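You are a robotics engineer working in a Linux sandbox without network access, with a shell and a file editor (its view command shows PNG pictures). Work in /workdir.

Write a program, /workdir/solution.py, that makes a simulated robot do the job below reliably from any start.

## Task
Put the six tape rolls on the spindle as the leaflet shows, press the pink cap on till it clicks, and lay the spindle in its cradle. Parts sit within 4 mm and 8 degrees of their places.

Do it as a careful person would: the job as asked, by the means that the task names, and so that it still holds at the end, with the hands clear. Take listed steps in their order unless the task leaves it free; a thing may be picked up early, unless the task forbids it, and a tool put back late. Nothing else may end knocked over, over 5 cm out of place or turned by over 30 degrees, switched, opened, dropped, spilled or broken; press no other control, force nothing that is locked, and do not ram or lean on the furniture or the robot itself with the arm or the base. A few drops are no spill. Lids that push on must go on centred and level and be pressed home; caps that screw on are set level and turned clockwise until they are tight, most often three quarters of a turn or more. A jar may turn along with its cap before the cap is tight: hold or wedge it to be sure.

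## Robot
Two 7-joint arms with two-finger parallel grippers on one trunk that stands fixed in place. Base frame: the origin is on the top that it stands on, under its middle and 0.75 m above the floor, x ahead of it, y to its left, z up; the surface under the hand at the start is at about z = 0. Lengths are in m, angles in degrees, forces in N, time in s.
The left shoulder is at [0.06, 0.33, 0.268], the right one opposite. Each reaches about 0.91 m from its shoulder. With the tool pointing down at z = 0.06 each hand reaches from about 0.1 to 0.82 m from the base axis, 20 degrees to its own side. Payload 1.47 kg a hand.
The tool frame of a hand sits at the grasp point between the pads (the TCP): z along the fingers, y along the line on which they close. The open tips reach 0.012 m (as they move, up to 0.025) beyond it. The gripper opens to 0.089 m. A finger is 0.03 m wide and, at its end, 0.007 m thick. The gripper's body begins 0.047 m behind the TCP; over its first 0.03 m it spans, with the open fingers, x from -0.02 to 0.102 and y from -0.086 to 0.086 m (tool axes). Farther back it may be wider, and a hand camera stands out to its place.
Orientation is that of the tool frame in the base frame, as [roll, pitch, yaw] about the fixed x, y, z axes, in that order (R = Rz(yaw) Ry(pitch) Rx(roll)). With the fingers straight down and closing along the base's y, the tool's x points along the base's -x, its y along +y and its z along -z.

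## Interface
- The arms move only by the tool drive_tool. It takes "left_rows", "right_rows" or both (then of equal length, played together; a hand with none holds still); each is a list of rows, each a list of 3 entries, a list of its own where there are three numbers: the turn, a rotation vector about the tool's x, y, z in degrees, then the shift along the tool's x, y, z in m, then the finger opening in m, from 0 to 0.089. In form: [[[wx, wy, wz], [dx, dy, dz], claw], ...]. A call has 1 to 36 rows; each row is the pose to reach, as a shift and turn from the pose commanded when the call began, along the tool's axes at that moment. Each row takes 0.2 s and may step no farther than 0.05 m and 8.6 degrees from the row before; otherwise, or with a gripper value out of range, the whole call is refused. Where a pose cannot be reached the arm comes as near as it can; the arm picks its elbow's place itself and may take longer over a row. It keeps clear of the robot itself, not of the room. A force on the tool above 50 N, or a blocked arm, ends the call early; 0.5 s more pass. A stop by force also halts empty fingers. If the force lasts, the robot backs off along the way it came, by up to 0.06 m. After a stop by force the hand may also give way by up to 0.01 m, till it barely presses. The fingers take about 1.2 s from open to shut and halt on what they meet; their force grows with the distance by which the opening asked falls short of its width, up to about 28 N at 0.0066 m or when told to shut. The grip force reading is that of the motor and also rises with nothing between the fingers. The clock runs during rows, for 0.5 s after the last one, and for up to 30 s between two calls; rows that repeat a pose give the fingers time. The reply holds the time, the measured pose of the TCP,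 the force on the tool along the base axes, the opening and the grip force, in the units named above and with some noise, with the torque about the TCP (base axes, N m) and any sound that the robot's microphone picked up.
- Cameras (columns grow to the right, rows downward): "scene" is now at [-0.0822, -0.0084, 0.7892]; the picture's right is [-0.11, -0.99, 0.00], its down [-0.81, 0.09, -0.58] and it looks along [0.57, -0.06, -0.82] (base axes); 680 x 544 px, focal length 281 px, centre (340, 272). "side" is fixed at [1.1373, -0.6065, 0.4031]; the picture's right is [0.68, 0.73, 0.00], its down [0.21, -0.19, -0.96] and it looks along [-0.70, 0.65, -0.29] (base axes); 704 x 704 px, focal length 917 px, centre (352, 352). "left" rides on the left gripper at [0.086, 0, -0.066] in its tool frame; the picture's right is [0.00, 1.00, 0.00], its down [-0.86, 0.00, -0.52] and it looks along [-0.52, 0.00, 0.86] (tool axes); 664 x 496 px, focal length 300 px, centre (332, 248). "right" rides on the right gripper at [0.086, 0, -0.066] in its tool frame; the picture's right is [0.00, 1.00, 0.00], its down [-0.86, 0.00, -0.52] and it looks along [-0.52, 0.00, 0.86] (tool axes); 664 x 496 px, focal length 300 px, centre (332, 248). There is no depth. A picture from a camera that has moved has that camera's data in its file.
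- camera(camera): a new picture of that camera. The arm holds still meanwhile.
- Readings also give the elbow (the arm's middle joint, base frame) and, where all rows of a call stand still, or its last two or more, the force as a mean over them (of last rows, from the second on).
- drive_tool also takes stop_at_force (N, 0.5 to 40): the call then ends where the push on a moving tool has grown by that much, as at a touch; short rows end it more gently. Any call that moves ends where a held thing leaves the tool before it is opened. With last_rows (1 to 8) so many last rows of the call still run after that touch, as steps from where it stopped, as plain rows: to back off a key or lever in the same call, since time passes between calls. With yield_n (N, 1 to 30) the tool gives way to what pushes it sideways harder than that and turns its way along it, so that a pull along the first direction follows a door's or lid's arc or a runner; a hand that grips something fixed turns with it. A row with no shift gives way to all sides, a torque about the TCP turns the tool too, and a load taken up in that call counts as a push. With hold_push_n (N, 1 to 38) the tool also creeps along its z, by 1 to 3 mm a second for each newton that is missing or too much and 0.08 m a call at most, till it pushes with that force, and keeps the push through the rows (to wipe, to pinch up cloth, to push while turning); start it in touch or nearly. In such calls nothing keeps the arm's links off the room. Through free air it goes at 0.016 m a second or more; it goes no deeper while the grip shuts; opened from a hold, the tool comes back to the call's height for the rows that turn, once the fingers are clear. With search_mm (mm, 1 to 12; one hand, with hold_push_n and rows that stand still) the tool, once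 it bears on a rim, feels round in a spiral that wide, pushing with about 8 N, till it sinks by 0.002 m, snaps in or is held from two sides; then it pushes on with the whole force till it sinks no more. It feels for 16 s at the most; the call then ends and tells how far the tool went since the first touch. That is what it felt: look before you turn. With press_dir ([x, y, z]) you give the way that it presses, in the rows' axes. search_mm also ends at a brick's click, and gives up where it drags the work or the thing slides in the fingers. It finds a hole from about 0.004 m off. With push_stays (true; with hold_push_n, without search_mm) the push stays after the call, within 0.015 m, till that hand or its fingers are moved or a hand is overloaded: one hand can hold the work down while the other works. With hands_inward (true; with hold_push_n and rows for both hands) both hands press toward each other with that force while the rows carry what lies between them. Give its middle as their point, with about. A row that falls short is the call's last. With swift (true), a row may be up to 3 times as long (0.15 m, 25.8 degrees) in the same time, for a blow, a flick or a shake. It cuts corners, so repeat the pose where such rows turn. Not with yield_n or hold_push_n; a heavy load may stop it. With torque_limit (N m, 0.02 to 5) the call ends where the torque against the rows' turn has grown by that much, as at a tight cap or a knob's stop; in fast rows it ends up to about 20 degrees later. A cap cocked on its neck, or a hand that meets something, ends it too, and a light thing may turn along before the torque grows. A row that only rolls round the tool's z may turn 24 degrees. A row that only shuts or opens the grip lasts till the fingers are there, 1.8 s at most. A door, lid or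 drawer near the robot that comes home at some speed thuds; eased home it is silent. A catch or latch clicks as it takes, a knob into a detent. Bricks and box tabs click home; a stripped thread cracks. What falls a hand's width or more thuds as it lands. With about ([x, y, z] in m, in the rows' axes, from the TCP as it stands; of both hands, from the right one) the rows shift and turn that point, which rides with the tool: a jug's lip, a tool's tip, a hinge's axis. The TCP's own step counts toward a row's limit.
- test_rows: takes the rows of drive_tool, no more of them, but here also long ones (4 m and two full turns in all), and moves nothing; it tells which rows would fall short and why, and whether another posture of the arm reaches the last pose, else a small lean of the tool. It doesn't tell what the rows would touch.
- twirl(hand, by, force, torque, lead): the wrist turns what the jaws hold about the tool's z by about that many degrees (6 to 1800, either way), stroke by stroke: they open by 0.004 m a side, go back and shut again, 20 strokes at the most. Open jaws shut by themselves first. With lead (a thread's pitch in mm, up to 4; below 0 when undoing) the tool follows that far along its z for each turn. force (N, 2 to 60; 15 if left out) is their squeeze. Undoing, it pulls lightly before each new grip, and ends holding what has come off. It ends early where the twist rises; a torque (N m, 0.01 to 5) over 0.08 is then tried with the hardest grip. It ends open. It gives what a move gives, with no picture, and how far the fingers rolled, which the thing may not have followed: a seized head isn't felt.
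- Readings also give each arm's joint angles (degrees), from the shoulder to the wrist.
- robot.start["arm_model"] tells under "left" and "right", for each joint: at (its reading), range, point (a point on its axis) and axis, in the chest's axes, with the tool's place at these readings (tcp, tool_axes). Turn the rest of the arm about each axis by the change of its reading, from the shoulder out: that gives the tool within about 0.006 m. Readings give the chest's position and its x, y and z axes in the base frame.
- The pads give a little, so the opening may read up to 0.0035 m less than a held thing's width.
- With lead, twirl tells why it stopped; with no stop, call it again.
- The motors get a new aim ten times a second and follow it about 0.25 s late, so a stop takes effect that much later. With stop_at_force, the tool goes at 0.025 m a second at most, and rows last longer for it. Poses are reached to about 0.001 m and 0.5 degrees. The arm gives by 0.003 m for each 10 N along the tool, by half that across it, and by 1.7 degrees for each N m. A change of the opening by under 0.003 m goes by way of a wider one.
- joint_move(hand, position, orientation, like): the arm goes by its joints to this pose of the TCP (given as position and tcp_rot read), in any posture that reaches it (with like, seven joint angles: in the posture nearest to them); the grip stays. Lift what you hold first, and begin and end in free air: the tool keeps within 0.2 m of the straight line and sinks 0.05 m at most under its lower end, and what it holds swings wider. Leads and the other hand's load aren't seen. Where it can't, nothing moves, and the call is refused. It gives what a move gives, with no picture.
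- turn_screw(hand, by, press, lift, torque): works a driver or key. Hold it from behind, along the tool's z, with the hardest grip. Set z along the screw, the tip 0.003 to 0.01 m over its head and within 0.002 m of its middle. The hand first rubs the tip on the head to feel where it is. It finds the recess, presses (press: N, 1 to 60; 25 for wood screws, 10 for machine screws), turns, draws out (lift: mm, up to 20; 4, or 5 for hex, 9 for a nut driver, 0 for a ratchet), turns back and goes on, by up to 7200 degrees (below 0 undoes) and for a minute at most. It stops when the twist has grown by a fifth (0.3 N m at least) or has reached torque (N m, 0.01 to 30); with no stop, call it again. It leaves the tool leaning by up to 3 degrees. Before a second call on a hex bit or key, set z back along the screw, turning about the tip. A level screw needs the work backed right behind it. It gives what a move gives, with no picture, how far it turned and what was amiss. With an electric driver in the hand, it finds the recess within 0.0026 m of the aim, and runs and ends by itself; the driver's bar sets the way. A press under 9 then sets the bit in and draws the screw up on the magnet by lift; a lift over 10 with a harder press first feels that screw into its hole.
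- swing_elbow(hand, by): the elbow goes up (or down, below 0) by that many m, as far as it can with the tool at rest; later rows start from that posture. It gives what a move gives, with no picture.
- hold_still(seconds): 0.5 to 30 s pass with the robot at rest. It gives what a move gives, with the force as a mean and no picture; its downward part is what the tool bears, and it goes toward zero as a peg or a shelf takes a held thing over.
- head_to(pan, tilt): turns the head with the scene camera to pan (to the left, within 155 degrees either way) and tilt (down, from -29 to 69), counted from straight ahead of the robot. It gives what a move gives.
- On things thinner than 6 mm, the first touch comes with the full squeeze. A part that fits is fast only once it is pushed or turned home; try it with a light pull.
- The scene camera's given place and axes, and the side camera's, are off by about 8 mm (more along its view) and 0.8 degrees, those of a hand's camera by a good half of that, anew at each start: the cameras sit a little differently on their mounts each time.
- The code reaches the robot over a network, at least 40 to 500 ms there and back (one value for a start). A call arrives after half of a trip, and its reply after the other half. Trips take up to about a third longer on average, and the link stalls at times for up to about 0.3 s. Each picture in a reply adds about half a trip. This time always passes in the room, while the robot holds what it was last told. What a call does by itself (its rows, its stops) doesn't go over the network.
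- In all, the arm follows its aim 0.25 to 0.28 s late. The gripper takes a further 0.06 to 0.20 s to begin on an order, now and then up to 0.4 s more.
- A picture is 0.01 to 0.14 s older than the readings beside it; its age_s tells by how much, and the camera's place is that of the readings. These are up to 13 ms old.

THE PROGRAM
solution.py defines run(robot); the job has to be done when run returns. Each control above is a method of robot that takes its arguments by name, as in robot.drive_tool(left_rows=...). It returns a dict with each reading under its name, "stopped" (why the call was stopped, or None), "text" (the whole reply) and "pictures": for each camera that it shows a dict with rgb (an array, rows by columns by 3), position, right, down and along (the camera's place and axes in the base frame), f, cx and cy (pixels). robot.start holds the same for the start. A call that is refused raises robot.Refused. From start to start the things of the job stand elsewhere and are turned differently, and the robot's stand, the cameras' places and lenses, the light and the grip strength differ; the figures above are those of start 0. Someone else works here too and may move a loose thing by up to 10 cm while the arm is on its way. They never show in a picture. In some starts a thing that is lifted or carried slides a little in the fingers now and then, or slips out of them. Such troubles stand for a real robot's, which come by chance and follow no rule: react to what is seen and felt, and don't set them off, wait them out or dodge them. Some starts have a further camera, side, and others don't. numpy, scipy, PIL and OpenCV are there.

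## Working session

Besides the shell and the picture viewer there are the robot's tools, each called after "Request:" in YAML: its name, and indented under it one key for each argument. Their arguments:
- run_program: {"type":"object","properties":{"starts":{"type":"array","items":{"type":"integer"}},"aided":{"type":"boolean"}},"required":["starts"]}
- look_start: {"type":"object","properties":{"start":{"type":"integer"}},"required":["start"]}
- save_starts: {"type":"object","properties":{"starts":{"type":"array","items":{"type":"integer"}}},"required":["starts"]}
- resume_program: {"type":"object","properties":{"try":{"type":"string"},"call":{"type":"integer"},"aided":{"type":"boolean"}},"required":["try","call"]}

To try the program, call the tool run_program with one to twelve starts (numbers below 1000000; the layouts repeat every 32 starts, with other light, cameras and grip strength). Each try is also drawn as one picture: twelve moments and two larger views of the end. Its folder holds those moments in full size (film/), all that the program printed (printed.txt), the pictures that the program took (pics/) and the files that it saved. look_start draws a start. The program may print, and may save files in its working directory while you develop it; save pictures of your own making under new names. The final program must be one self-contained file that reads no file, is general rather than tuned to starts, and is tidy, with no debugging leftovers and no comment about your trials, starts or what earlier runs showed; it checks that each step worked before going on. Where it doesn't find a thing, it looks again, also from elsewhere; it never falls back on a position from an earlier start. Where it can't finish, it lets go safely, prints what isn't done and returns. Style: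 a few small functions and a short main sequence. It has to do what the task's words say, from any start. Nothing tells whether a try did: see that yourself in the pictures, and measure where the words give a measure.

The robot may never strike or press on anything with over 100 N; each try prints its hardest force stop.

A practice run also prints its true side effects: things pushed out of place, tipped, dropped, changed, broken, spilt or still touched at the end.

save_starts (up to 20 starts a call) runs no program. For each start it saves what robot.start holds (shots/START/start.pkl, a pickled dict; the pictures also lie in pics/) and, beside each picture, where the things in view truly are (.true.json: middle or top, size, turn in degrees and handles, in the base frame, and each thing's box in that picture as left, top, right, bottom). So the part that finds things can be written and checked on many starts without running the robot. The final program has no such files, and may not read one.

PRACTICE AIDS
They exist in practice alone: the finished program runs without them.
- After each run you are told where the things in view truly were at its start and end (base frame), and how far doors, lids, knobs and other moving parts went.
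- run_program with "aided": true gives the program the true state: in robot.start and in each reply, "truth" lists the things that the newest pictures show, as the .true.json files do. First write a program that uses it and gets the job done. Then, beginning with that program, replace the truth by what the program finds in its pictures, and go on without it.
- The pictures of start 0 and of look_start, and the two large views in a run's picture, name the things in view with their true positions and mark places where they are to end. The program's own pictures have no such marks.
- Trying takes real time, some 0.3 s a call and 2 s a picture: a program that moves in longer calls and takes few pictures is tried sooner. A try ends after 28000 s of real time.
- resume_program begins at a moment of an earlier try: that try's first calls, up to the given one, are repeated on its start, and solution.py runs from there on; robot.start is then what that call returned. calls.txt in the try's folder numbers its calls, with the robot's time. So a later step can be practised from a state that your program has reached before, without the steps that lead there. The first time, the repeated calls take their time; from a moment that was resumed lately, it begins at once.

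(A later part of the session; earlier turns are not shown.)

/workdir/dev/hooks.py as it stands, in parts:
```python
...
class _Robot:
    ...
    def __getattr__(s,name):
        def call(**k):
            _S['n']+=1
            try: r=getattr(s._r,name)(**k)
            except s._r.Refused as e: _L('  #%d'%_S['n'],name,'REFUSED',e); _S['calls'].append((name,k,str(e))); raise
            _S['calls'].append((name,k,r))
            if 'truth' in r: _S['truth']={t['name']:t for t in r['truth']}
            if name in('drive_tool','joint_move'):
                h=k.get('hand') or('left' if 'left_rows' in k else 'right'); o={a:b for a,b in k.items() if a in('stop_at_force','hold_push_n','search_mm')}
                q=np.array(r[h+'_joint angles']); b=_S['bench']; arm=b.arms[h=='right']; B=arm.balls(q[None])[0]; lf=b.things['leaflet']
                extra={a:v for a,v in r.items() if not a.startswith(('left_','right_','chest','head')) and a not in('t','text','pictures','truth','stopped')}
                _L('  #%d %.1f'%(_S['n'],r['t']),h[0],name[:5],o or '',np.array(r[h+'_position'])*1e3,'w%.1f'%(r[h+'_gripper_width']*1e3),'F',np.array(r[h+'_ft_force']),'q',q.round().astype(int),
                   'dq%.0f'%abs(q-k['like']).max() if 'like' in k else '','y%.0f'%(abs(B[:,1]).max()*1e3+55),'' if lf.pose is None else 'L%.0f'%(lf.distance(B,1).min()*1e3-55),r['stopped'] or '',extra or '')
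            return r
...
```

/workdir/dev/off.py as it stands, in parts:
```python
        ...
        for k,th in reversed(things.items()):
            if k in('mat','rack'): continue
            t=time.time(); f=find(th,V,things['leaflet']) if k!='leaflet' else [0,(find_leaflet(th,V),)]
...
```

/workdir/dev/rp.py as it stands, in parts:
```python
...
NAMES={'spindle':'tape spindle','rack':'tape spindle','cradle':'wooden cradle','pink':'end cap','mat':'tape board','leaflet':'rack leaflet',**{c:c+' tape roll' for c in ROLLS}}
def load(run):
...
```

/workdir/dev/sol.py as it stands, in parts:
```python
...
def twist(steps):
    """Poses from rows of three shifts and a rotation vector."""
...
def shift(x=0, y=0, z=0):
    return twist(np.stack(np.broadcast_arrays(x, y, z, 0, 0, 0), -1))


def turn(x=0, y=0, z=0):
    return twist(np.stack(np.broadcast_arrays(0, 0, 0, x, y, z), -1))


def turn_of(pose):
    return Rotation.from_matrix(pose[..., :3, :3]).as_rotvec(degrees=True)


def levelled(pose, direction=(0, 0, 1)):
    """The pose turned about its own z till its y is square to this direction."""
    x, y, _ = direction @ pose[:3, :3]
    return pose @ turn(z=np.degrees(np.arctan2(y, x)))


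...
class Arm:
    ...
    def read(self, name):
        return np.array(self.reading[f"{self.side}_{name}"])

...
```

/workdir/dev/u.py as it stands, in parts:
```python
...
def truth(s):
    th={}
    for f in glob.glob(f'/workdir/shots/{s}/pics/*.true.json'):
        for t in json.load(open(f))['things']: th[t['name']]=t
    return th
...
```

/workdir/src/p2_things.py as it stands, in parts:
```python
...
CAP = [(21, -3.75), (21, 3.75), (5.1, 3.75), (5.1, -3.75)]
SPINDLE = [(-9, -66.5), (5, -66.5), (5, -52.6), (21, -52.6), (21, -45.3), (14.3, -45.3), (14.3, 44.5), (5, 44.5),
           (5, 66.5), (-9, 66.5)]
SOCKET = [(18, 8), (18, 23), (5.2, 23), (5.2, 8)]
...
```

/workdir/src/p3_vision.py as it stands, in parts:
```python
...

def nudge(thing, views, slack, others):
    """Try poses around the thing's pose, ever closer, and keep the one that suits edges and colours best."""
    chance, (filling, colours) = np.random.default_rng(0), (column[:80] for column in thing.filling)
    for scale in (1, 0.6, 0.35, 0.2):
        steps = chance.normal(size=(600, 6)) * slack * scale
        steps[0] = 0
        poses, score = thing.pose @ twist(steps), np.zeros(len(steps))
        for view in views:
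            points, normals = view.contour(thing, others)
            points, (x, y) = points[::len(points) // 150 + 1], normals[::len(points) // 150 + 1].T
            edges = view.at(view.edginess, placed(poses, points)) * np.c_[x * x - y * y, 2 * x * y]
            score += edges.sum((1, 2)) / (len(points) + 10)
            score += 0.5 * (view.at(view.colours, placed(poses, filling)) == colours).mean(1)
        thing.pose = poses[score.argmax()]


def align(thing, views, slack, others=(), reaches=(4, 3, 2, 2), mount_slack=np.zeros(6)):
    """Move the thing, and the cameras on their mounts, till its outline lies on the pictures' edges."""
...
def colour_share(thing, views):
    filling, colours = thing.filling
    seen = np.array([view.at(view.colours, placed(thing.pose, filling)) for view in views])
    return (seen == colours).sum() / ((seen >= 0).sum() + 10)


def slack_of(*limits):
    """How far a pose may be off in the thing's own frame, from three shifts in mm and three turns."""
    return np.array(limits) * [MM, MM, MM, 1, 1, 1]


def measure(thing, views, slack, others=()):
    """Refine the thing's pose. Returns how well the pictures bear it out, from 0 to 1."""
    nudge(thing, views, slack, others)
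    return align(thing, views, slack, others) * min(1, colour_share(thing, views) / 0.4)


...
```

View /workdir/pics/m.png

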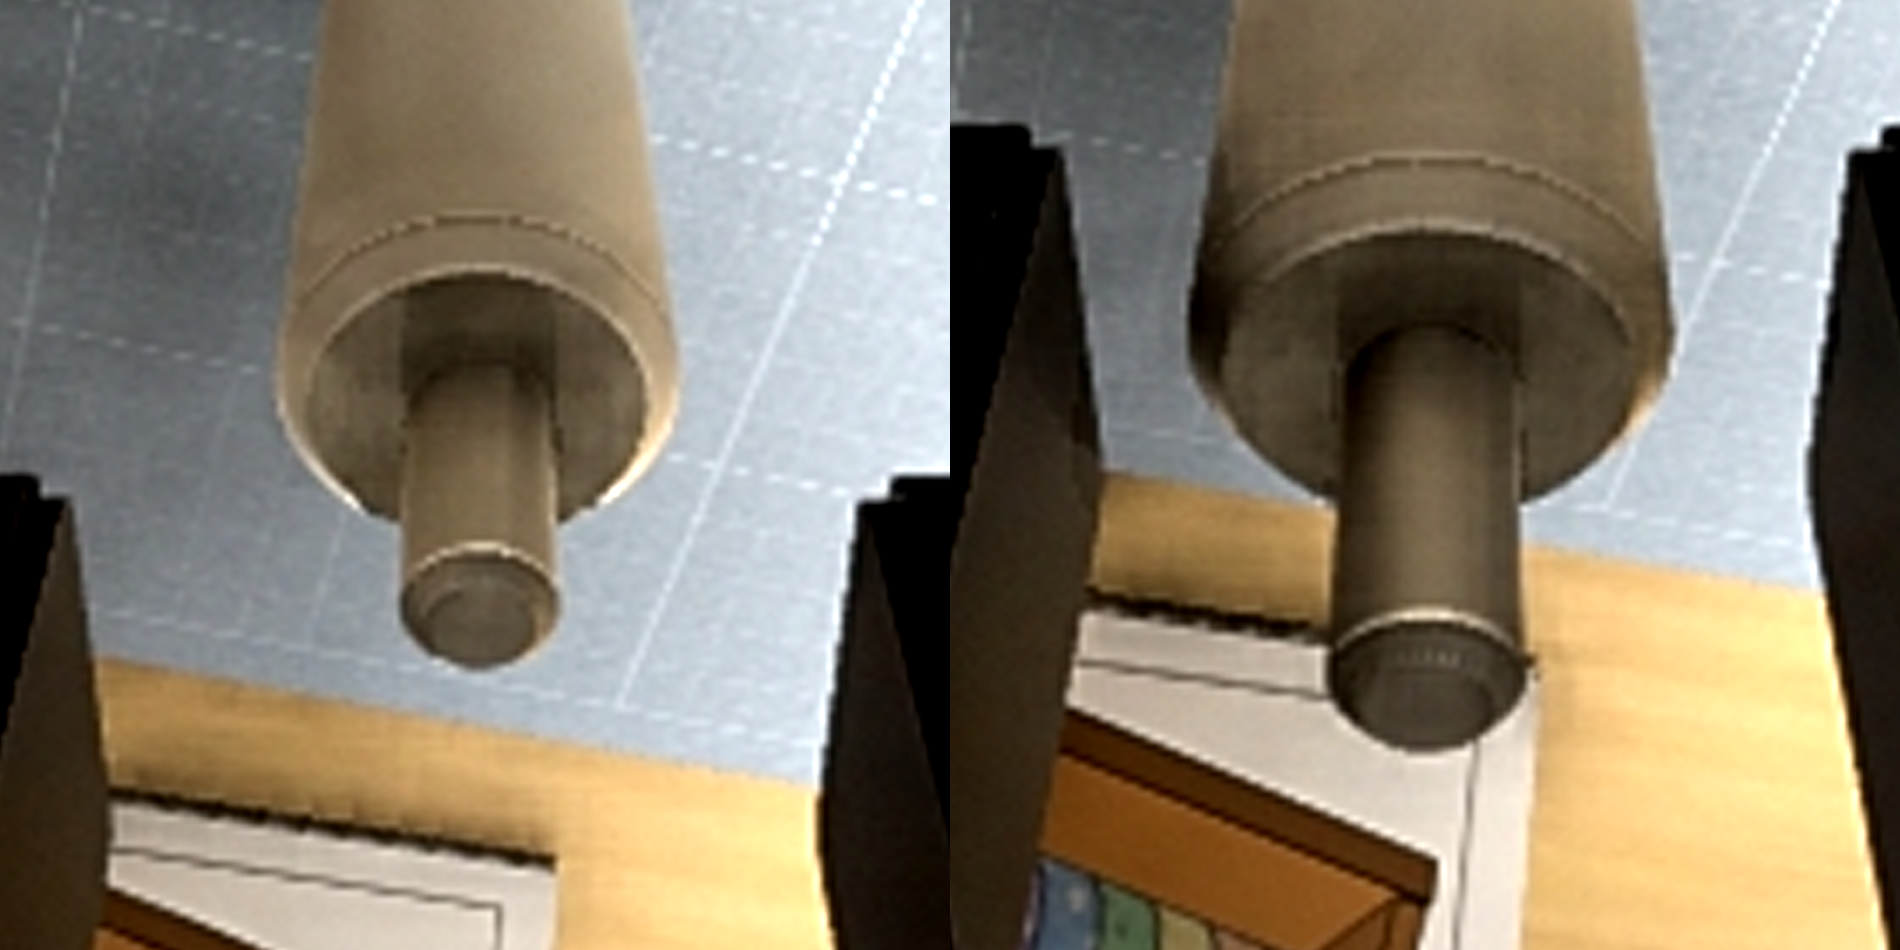

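```bash
cd /workdir; python3 - <<'EOF'
import re
p='src/p2_things.py'; s=open(p).read()
s=s.replace('''SPINDLE = [(-9, -66.5), (5, -66.5), (5, -52.6), (21, -52.6), (21, -45.3), (14.3, -45.3), (14.3, 44.5), (5, 44.5),
           (5, 66.5), (-9, 66.5)]''','''SPINDLE = [(-9, -66.5), (5, -66.5), (5, -52.2), (21, -52.2), (21, -45.5), (14.3, -45.5), (14.3, 44.2), (12, 47.6),
           (4.9, 47.6), (4.9, 66.7), (-9, 66.7)]''')
open(p,'w').write(s)
p='src/p3_vision.py'; s=open(p).read()
s=s.replace('''    nudge(thing, views, slack, others)
    return align(thing, views, slack, others) * min(1, colour_share(thing, views) / 0.4)
''','''    start, results = thing.pose, []
    for handicap in (0, 0.07):
        thing.pose = start
        if handicap:
            nudge(thing, views, slack, others)
        support = align(thing, views, slack / 3, others) * min(1, colour_share(thing, views) / 0.4)
        results.append((support - handicap, support, thing.pose))
    _, support, thing.pose = max(results, key=lambda result: result[0])
    return support
''')
open(p,'w').write(s)
EOF
cd dev; python3 mk.py hooks.py; cat > t3.py <<'EOF'
from rp import *
import sol
arms,V,th,calls=load('009_start20')
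rng=np.random.default_rng(1)
def test(k,n,slack,noise,c=None,tilt=None):
    v=V[n]; t=v.truth[NAMES[k]]; s=th[k]; E=[]
    P=shift(*t['centre'])
    if tilt: s.pose=P; align(s,[v],slack_of(2,2,2,4,4,0)); P=s.pose
    P=levelled(P,v.tool[:3,1])@turn(z=90) if False else P@turn(z=np.degrees(np.arctan2(v.tool[1,0],v.tool[0,0])))
    for i in range(8):
        s.pose=P@twist(rng.normal(size=6)*slack*noise*(i>0)); sup=measure(s,[v],slack); d=inv(P)@s.pose; E.append(np.r_[d[:3,3]*1e3,turn_of(d)[:2],sup*10])
    E=np.array(E); print(k,n,'first',E[0],'mean',E.mean(0),'sd',E.std(0))
for n in (43,46,49): test('spindle',n,slack_of(2,2,1,3,3,0),.5)
test('spindle',56,slack_of(4,.5,4,1,6,0),.5)
test('spindle',59,slack_of(4,.5,4,1,6,0),.5,tilt=1)
test('spindle',66,slack_of(1.5,1.5,.3,1,1,0),.5)
for n in (70,73,76): test('red',n,slack_of(2,2,1,3,3,0),.5)
EOF
python3 t3.py; python3 off.py 0 1 3 4 5 8 13 2>&1 | tail -30
```

```text
spindle 43 first [ 0.3 -0.3 -0.2  0.1  0.1  7. ] mean [ 0.1 -0.3 -0.5  0.1  0.1  7.1] sd [0.2 0.  0.4 0.  0.1 0.1]
spindle 46 first [ 0.5 -0.5 -0.2  0.1  0.1  7.2] mean [ 0.5 -0.5 -0.3  0.1  0.   7.2] sd [0.1 0.  0.3 0.  0.1 0.1]
spindle 49 first [ 0.4 -0.6 -0.2  0.1  0.1  6.9] mean [ 0.4 -0.6 -0.3  0.1  0.   7. ] sd [0.1 0.  0.2 0.  0.1 0.1]
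spindle 56 first [-1.5 -1.  -2.1  0.2 -0.8  7.5] mean [-1.4 -1.  -2.1  0.2 -0.8  7.6] sd [0.  0.  0.  0.  0.  0.1]
spindle 59 first [ 0.  -0.   0.  -0.   0.   6.9] mean [-0.7 -0.  -0.8 -0.  -0.4  6.9] sd [0.5 0.  0.6 0.  0.3 0.1]
spindle 66 first [ 0.7 -0.9 -0.   0.1  0.2  7.4] mean [ 0.6 -0.9 -0.1  0.1  0.2  7.4] sd [0.1 0.  0.1 0.  0.1 0. ]
red 70 first [-0.2 -0.8 -0.1 -0.2  0.   8.5] mean [-0.3 -0.8 -0.2 -0.3  0.1  8.4] sd [0.1 0.1 0.3 0.8 0.9 0.1]
red 73 first [-0.2 -0.7 -0.   0.  -0.3  8.7] mean [-0.2 -0.7 -0.1  0.  -0.2  8.8] sd [0.1 0.  0.2 0.4 0.2 0. ]
red 76 first [-0.3 -0.8  0.2 -0.  -0.3  8.5] mean [-0.4 -0.8  0.   0.1 -0.3  8.4] sd [0.2 0.  0.2 0.1 0.1 0.2]
008_start0 [array([-0.5, -3.8, -2.6, -0.4, -0. ,  0.2]), array([-1.1, -1. ,  3.9,  0.1, -0. , -0. ])] mat err [ 0.5  0.4 -0.2]
Traceback (most recent call last):
  File "/workdir/dev/off.py", line 30, in <module>
    t=time.time(); f=find(th,V,things['leaflet']) if k!='leaflet' else [0,(find_leaflet(th,V),)]
                     ~~~~^^^^^^^^^^^^^^^^^^^^^^^^
  File "/workdir/dev/sol.py", line 470, in find
    for thing.pose in chain(hints, search(thing, views, leaflet)):
                      ~~~~~^^^^^^^^^^^^^^^^^^^^^^^^^^^^^^^^^^^^^^
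  File "/workdir/dev/sol.py", line 365, in search
    top = max(placed(lie, thing.corners)[:, 2].max() for lie in thing.lies)
ValueError: max() iterable argument is empty
```

```bash
cd /workdir/dev; sed -i "s/if k in('mat','rack')/if k in('mat','rack','socket')/" off.py; (python3 off.py 0 1 3 4 5 8 13 > off.txt 2>&1 &) ; echo ok
```

```text
ok
```

Request:
run_program:
  starts: [20]
  aided: true

```text
start 20: the program ran to its end; ended at 431 s after 224 calls; force stops 0; side effects: rack purple is still touched; picture: runs/010_start20/film.png
truly, at the start (base frame, m): wooden cradle middle [0.516, -0.04, 0.036], turned 90.0 degrees; tape spindle middle [0.468, -0.18, 0.075], turned 17.0 degrees; red tape roll middle [0.353, 0.091, 0.016], turned -164.0 degrees; orange tape roll middle [0.342, -0.118, 0.016], turned 122.0 degrees; yellow tape roll middle [0.594, 0.047, 0.012], turned -90.0 degrees; green tape roll middle [0.611, -0.248, 0.008], turned -2.0 degrees; blue tape roll middle [0.611, -0.09, 0.008], turned -35.0 degrees; purple tape roll middle [0.448, 0.198, 0.016], turned 30.0 degrees; end cap middle [0.581, 0.176, 0.012], turned -66.0 degrees; rack leaflet middle [0.186, -0.035, 0.133], turned 92.0 degrees; tape board middle [0.45, -0.04, 0.012], turned 90.0 degrees
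truly, at the end (base frame, m): wooden cradle middle [0.516, -0.04, 0.036], turned 90.0 degrees; tape spindle middle [0.39, -0.04, 0.077], turned 33.0 degrees; red tape roll middle [0.39, -0.04, 0.039], turned 169.0 degrees; orange tape roll middle [0.391, -0.039, 0.054], turned 108.0 degrees; yellow tape roll middle [0.391, -0.039, 0.069], turned -132.0 degrees; green tape roll middle [0.39, -0.039, 0.084], turned 57.0 degrees; blue tape roll middle [0.39, -0.039, 0.099], turned -39.0 degrees; purple tape roll middle [0.389, -0.04, 0.136], turned -13.0 degrees; end cap middle [0.582, 0.176, 0.012], turned -66.0 degrees; tape board middle [0.45, -0.04, 0.012], turned 90.0 degrees; rack leaflet middle [0.186, -0.035, 0.133], turned 92.0 degrees
CRASH  line 780, in sight
    self.check(base, view, slack, [arm.load, *self.near(base)])
    ~~~~~~~~~~^^^^^^^^^^^^^^^^^^^^^^^^^^^^^^^^^^^^^^^^^^^^^^^^^
  File "solution.py", line 759, in check
    raise Trouble(f"the {thing.name} is not where it was")
<run_path>.Trouble: the spindle is not where it was
```

```bash
cd /workdir; sed -i "s/if not a.startswith(('left_','right_','chest','head'))/if not a.startswith(('left','right','chest','head'))/" dev/hooks.py; cat dev/off.txt; sed -n '27,$p' runs/010_start20/dev.log | sed 's/{"right joints[^}]*}//; s/{"left joints[^}]*}//' | cut -c1-200 | awk '/== thread orange/{skip=1} /== thread blue/{skip=0} !skip' | head -120
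```

```text
008_start0 [array([-0.5, -3.8, -2.6, -0.4, -0. ,  0.2]), array([-1.1, -1. ,  3.9,  0.1, -0. , -0. ])] mat err [ 0.5  0.4 -0.2]
008_start1 [array([-1.6,  5.5,  2.9, -0. , -0.2,  0.3]), array([ 4.3,  4.4,  0.8, -0.5, -0.1,  0.1])] mat err [-0.2 -0.1  0.3]
008_start3 [array([ 0.3,  1.2, -2.5, -0.3, -0.2,  0. ]), array([-1.9, -2.1, -1.7,  0.2,  0.5, -0.2])] mat err [-0.2  1.  -0.2]
008_start4 [array([-0.9, -1.8,  2.9, -0.2, -0.1, -0.2]), array([-1.4, -4.7, 10.3,  0.9,  0.6,  0.2])] mat err [0.3 0.7 0. ]
008_start5 [array([-2.9,  1.6,  6.7, -0. , -0.4,  0.1]), array([-2.3, -1.3,  4. , -0.2, -0.6,  0. ])] mat err [-0.2  1.  -0.2]
008_start8 [array([-1.5,  0.3,  7.1,  0. , -0.5,  0.2]), array([ 2. ,  2.8, -5.5, -0.1,  0.5, -0. ])] mat err [-0.1 -1.1 -0.1]
   red [-0.1 -0.3 -1.1] tilt -3 yaw -80 [0.78] 1.4s
008_start13 [array([  7.5,   1.8, -13.7,   0. ,  -0.5,   0.1]), array([-0.9,  2.5, -0.7,  0.2,  0.4, -0.4])] mat err [-0.1  0.9  0.1]
   red [-0.   1.   0.3] tilt 3 yaw -3 [0.64, 0.65, 0.28, 0.64, 0.22, 0.12, 0.16, 0.05] 6.1s
== stand_spindle cpu 28
  #41 94.2 r joint  [ 468.5 -181.6  182.9] w89.0 F [ 0.4  0.2 -0.6] q [ 24  -4  -4 129   0  55   5] dq4 y450 L60  
    M1 spindle sup 0.74 col 0.95 moved [-0.1  0.1 -0.1] [ 0.1  0.  -0. ] err [ 0.4 -0.3 -1. ] tilt 0.1/0
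  #44 98.3 r drive  [ 468.5 -179.6  167.5] w44.0 F [-0.6 -0.4  0. ] q [ 24  -2  -4 130   0  52   5]  y447 L60  
    M1 spindle sup 0.75 col 0.93 moved [ 0.1  0.1 -0. ] [-0.  -0.1  0. ] err [ 0.5 -0.2 -1.1] tilt 0.2/0
  #47 101.7 r drive  [ 468.3 -180.7  137.7] w44.0 F [-0.3 -0.3  0. ] q [ 24   0  -4 132   0  47   5]  y441 L60  
    M1 spindle sup 0.72 col 0.95 moved [-0.  -0.2  0. ] [ 0.   0.1 -0. ] err [ 0.6 -0.3 -1. ] tilt 0.1/0
  #50 106.2 r drive {'stop_at_force': 5} [ 467.5 -180.3  107. ] w44.0 F [ 0.  -0.3 -0.2] q [ 24   4  -3 134   0  42   5]  y435 L60  
  #51 107.9 r drive  [ 467.9 -180.2  107.2] w28.9 F [-0.1  0.1 -0.3] q [ 23   4  -3 134   1  42   5]  y434 L60  
  #52 110.0 r drive {'stop_at_force': 15} [ 467.4 -180.4  127. ] w28.9 F [-0.8  0.5 -0.8] q [ 23   2  -3 133   0  46   5]  y439 L60  
  #53 112.5 r drive  [ 468.  -180.1  194.6] w28.9 F [-0.5 -0.2 -0.2] q [ 23  -4  -3 127   0  57   6]  y451 L59  
  #54 114.0 r joint  [389.3 -40.3 193.2] w28.9 F [-1.2  0.6  0. ] q [ 33  -3   8 127   1  57  10] dq8 y420 L72  
    M1 spindle sup 0.71 col 0.91 moved [0.2 0.1 0.3] [ 0.2  0.4 -0. ] err [ 0.6 -0.6 -0.8] tilt 0.4/0
    M1 socket sup 0.82 col 0.94 moved [-0.   0.3 -0. ] [0. 0. 0.]
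  #57 118.1 r drive  [388.9 -40.3 130.5] w28.9 F [ 0.3 -0.8 -0.4] q [ 33   2   9 132   0  46  12]  y405 L72  
    M1 spindle sup 0.69 col 0.88 moved [-0.5 -0.3  0. ] [ 0.1 -0.1  0. ] err [ 0.8 -0.5 -1.2] tilt 0.1/0
    M1 socket sup 0.44 col 0.29 moved [ 0.1 -0.3  0. ] [0. 0. 0.]
  #60 121.5 r drive  [390.  -39.4 125.3] w28.9 F [ 0.8  0.1 -0.8] q [ 33   3   9 132  -1  45  12]  y403 L72  
  #61 123.6 r drive {'stop_at_force': 4} [389.6 -40.1 117.6] w28.9 F [-0.2  0.7 -0.9] q [ 33   3   9 133  -1  44  12]  y401 L72  
  #62 125.3 r drive {'stop_at_force': 5} [390.2 -39.4 109.2] w28.9 F [ 0.  -0.1  1.2] q [ 33   5   9 132  -2  43  13]  y397 L72  
  #63 126.8 r drive  [390.2 -39.4 109.1] w44.4 F [-0.3 -0.2  0.6] q [ 33   5   9 133  -2  43  13]  y397 L72  
  #64 128.8 r drive  [390.9 -38.5 169.3] w44.4 F [-0.1  1.2  0.3] q [ 32  -1   9 128   0  53  12]  y413 L72  
    M1 spindle sup 0.76 col 0.94 moved [ 0.2 -0.   0. ] [ 0.1 -0.  -0. ] err [-0.3 -0.3 -1.3] tilt 0.1/0
== thread red cpu 54
  #67 140.8 r drive  [390.1 -38.7 196.1] w44.4 F [0.9 0.7 0.1] q [ 32  -3   9 126   0  58  11]  y419 L71  
  #68 142.2 r joint  [347.4  82.7 198.5] w44.4 F [0.  0.3 0.2] q [ 39   0  16 126  -1  42   2] dq16 y387 L80  
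    M1 red roll sup 0.85 col 0.69 moved [-0.4  0.1 -0. ] [-0.2  0.2  0. ] err [ 0.4 -0.3 -0.5] tilt 0.2/0
  #71 146.5 r drive  [347.1  82.1  94.6] w60.3 F [-0.4 -0.1  0. ] q [ 40  11  16 132  -7  26   6]  y359 L80  
    M1 red roll sup 0.85 col 0.64 moved [-0.4 -0.1  0.2] [ 0.2  0.  -0. ] err [ 0.4 -0.7 -0.4] tilt 0.1/0
  #74 149.9 r drive  [349.8  87.7  65.2] w60.3 F [-0.3 -0.1  0.7] q [ 41  16  14 131 -11  22   9]  y346 L82  
    M1 red roll sup 0.84 col 0.60 moved [0.1 0.  0.1] [-0.1 -0.1  0. ] err [ 0.4 -0.6 -0.3] tilt 0.1/0
  #77 154.2 r drive {'stop_at_force': 5} [355.7  93.3  35.6] w60.3 F [0.  0.1 0.1] q [ 42  22  12 129 -13  18  11]  y332 L78  
  #78 156.5 r drive  [355.7  93.3  35.7] w45.3 F [0.5 0.  0.6] q [ 42  22  12 129 -13  18  11]  y332 L77  
  #79 158.6 r drive {'stop_at_force': 15} [355.5  92.   56. ] w45.3 F [ 0.3 -1.1  0. ] q [ 41  19  13 129 -12  21  10]  y341 L82  
  #80 162.1 r drive  [356.5  91.9 200. ] w45.3 F [-0.3  0.6 -0.6] q [ 38   3  18 122  -1  43   2]  y380 L78  
  #81 163.5 r joint  [393.7 -39.  200. ] w45.3 F [0.5 0.1 0.4] q [ 42 -11   0 137  -4  42  15] dq1 y447 L83  
    M1 red roll sup 0.69 col 0.49 moved [ 0.3 -0.7 -0.3] [-0.   0.3 -0. ] err [ 0.1 -1.  -0.3] tilt 0.2/0
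    M1 spindle sup 0.69 col 0.91 moved [ 0.1 -0.1 -0. ] [ 0.1 -0.  -0. ] err [-0.3 -0.4 -1.3] tilt 0.2/0
  #84 167.3 r drive  [393.1 -37.9 157.3] w45.3 F [ 0.3  0.5 -0.5] q [ 41  -7   1 141  -4  34  15]  y432 L83  
    M1 red roll sup 0.81 col 0.57 moved [0.1 0.  0.2] [-0. -0. -0.] err [ 0.7 -0.9  0.1] tilt 0.2/0
    M1 spindle sup 0.73 col 0.61 moved [ 0.3  0.2 -0. ] [-0.1  0.3 -0. ] err [ 0.1 -0.2 -1.3] tilt 0.2/0
  #87 170.9 r drive  [393.8 -38.1 150.9] w45.3 F [ 0.1  0.8 -0.3] q [ 41  -6   0 141  -4  33  15]  y431 L82  
  #88 173.1 r drive {'stop_at_force': 4} [394.1 -38.3 143.4] w45.3 F [-0.6  0.5 -0.1] q [ 41  -5   1 142  -4  32  15]  y427 L82  
  #89 176.6 r drive {'stop_at_force': 5} [393.6 -38.8 106.3] w45.3 F [ 0.9 -0.2 -0.7] q [ 41   0   1 144  -6  25  16]  y411 L82  
  #90 178.1 r drive  [393.7 -38.4 106.6] w61.3 F [0.4 0.1 0.4] q [ 41   0   1 144  -5  25  16]  y411 L82  
  #91 180.0 r drive  [382.5 -44.8 165.5] w61.3 F [-0.2  0.4 -0.2] q [ 41 -10   1 143  -4  35  15]  y443 L82  
    M1 red roll sup 0.81 col 0.56 moved [-0.3 -0.5  0.1] [ 0.1 -0.1 -0. ] err [ 0.7 -0.6 -0.7] tilt 0.2/0
== thread blue cpu 96
  #177 347.8 r drive  [385.5 -47.6 196.8] w60.7 F [ 0.4 -0.1 -0.3] q [ 38 -13   1 140   7  41 -26]  y457 L78  
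  #178 349.8 r joint  [612.8 -90.2 194.2] w60.7 F [-0.1 -0.3 -0.3] q [23 27  0 86  0 66 19] dq0 y388 L56  
    M1 blue roll sup 0.87 col 0.70 moved [-0.2  0.   0.1] [-0.2  0.3  0. ] err [ 0.6  0.1 -0.4] tilt 0.3/0
  #181 354.1 r drive  [610.6 -90.8  85.9] w60.7 F [0.5 0.3 0.7] q [23 34  1 95  0 51 19]  y378 L48  
    M1 blue roll sup 0.86 col 0.59 moved [0.1 0.3 0.3] [ 0.3 -0.   0. ] err [ 0.3  0.2 -0.2] tilt 0.3/0
  #184 357.4 r drive  [612.7 -90.3  54.4] w60.7 F [-0.1  0.7 -0.3] q [23 37  0 95  0 48 20]  y372 L44  
    M1 blue roll sup 0.88 col 0.54 moved [-0.2 -0.   0.3] [-0.1  0.   0. ] err [0.4 0.  0.1] tilt 0.3/0
  #187 361.7 r drive {'stop_at_force': 5} [611.6 -89.1  27. ] w60.7 F [-1.  -0.3  0.9] q [23 40  0 94  0 46 19]  y368 L40  
  #188 363.4 r drive  [611.7 -89.1  27.3] w45.3 F [ 0.6 -0.5  0.8] q [23 40  0 94  0 46 19]  y369 L40  
  #189 365.4 r drive {'stop_at_force': 15} [610.3 -89.5  46.5] w45.3 F [ 0.5  0.1 -0.1] q [23 38  0 95  0 48 19]  y372 L43  
  #190 368.9 r drive  [610.7 -90.5 198.8] w45.3 F [0.5 0.1 0.4] q [23 27  1 86  0 68 19]  y388 L56  
  #191 370.7 r joint  [390.7 -39.  199.5] w45.3 F [-0.7 -0.2  0.3] q [ 33  -4   8 126   1  58  41] dq8 y422 L73  
    M1 blue roll sup 0.76 col 0.46 moved [ 0.   0.4 -0.2] [-0.1 -0.1 -0. ] err [ 1.  -0.6  1. ] tilt 0.5/0
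    M1 spindle sup 0.76 col 0.62 moved [0.1 0.3 0. ] [-0.  -0.1  0. ] err [ 0.9  0.2 -1.3] tilt 0.3/0
  #194 374.7 r drive  [391.2 -39.9 155.6] w45.3 F [ 0.1 -0.5 -1.3] q [ 33   0   8 130   0  51  41]  y411 L72  
    M1 blue roll sup 0.77 col 0.48 moved [0.  0.  0.1] [0.1 0.2 0. ] err [ 0.9 -0.3  0.6] tilt 0.4/0
    M1 spindle sup 0.57 col 0.34 moved [ 0.1 -0.1 -0. ] [ 0.   0.2 -0. ] err [ 1.   0.1 -1.3] tilt 0.2/0
  #197 378.2 r drive  [390.8 -39.9 150.8] w45.3 F [-0.6 -0.4  0.2] q [ 33   0   8 130   0  50  41]  y410 L73  
  #198 380.3 r drive {'stop_at_force': 4} [391.3 -39.4 141.8] w45.3 F [-0.7 -0.2  1. ] q [ 33   1   8 131   0  48  41]  y408 L72  
  #199 382.9 r drive {'stop_at_force': 5} [391.3 -39.5 118.6] w45.3 F [ 0.7 -0.3  0.2] q [ 33   4   8 132   0  44  41]  y401 L72  
  #200 384.4 r drive  [391.2 -39.5 118.5] w61.2 F [ 0.2  0.2 -1.2] q [ 33   4   8 132   0  44  41]  y401 L72  
  #201 386.3 r drive  [391.5 -39.3 178.1] w61.2 F [-0.2  0.4  0. ] q [ 33  -2   8 128   1  54  40]  y417 L72  
    M1 blue roll sup 0.79 col 0.47 moved [-0.5  0.2  0.3] [-0. -0. -0.] err [ 0.5 -0.7 -0.5] tilt 0.2/0
== thread purple cpu 104
  #204 400.1 r drive  [391.9 -39.2 193.3] w61.2 F [ 0.  -0.2  0.3] q [ 32  -3   8 126   1  57  40]  y420 L72  
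  #205 401.9 r joint  [ 439.9 -370.4  300.5] w61.2 F [-0.6  0.  -0.8] q [ 12 -20 -16 124  -5  75  -1] dq2 y489 L45  
  #206 403.3 l joint  [448.3 198.4 193.1] w60.9 F [-0.2 -0.2  0.1] q [ 21  -9  -2 133  -1  56  18] dq3 y461 L74  
    M1 purple roll sup 0.84 col 0.73 moved [-0.1 -0.1  0. ] [-0.  -0.1  0. ] err [ 0.3 -0.1 -0.2] tilt 0.3/0
  #209 407.7 l drive  [448.  197.8  93.4] w60.9 F [-0.6  0.2 -0.5] q [ 21   1  -2 140   0  38  17]  y441 L74  
    M1 purple roll sup 0.87 col 0.66 moved [0.2 0.1 0. ] [ 0.2  0.4 -0. ] err [ 0.5 -0.2 -0.2] tilt 0.2/0
  #212 411.0 l drive  [448.1 197.5  63.6] w60.9 F [-0.3  0.   0.3] q [ 21   6  -2 141   0  33  16]  y434 L74  
    M1 purple roll sup 0.84 col 0.62 moved [-0.  -0.2  0.1] [ 0.   0.1 -0. ] err [ 0.3 -0.3 -0.1] tilt 0.2/0
  #215 415.3 l drive {'stop_at_force': 5} [448.3 198.3  32.9] w60.9 F [-0.9  0.6 -0.4] q [ 21  11  -2 141   0  28  17]  y424 L74  
  #216 417.0 l drive  [448.4 198.4  33.2] w45.8 F [-0.5  0.5  0.8] q [ 21  11  -2 141   0  28  17]  y425 L74  
  #217 418.9 l drive {'stop_at_force': 15} [448.5 197.7  53.6] w45.8 F [ 0.4 -0.6  0.3] q [ 21   7  -2 141   0  32  18]  y430 L74  
  #218 422.5 l drive  [449.  198.5 198.3] w45.8 F [-0.5 -0.6 -0.7] q [ 21  -9  -2 132  -1  57  18]  y460 L73  
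  #219 424.7 l joint  [392.8 -38.3 196.9] w45.8 F [-0.1  0.4 -0.6] q [ 46   7   2 114  -1  59   4] dq3 y375 L108  
    M1 purple roll sup 0.79 col 0.50 moved [0.3 0.6 0.5] [-0.2  0.2 -0. ] err [-0.1 -0.6  1. ] tilt 0.3/0
    M1 spindle sup 0.73 col 0.42 moved [-0.2  0.2  0. ] [-0.2 -0.2  0. ] err [ 0.8  0.3 -1.3] tilt 0.2/0
  #222 429.4 l drive  [389.5 -41.  153.7] w45.8 F [0.  0.4 0.2] q [ 46  10   3 118  -1  52   4]  y364 L108  
    M1 purple roll sup 0.81 col 0.50 moved [-0.1  0.3 -0.4] [-0.  0.  0.] err [ 0.9 -0.8  0.4] tilt 0.3/0
    M1 spindle sup 0.31 col 0.20 moved [ 0.1 -0.1 -0. ] [0.1 0.1 0. ] err [ 0.9  0.2 -1.3] tilt 0.1/0
TROUBLE the spindle is not where it was
Traceback (most recent call last):
  File "solution.py", line 946, in run
    try: _run(_Robot(robot))
         ~~~~^^^^^^^^^^^^^^^
  File "solution.py", line 889, in run
    thread(bench, colour)
    ~~~~~~^^^^^^^^^^^^^^^
  File "solution.py", line 940, in g
    def g(b,*a): _L('==',name,*a,'cpu %.0f'%_tm.process_time()); return f(b,*a)
                                                                        ~^^^^^^
  File "solution.py", line 848, in thread
    slide_on(bench, arm, spindle, goal, 0.0525 - goal[2, 3], SWAYS)
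    ~~~~~~~~^^^^^^^^^^^^^^^^^^^^^^^^^^^^^^^^^^^^^^^^^^^^^^^^^^^^^^^
  File "solution.py", line 824, in slide_on
    bench.sight(arm, base, slack)
    ~~~~~~~~~~~^^^^^^^^^^^^^^^^^^
  File "solution.py", line 780, in sight
    self.check(base, view, slack, [arm.load, *self.near(base)])
    ~~~~~~~~~~^^^^^^^^^^^^^^^^^^^^^^^^^^^^^^^^^^^^^^^^^^^^^^^^^
  File "solution.py", line 759, in check
    raise Trouble(f"the {thing.name} is not where it was")
<run_path>.Trouble: the spindle is not where it was

END cpu 117
```

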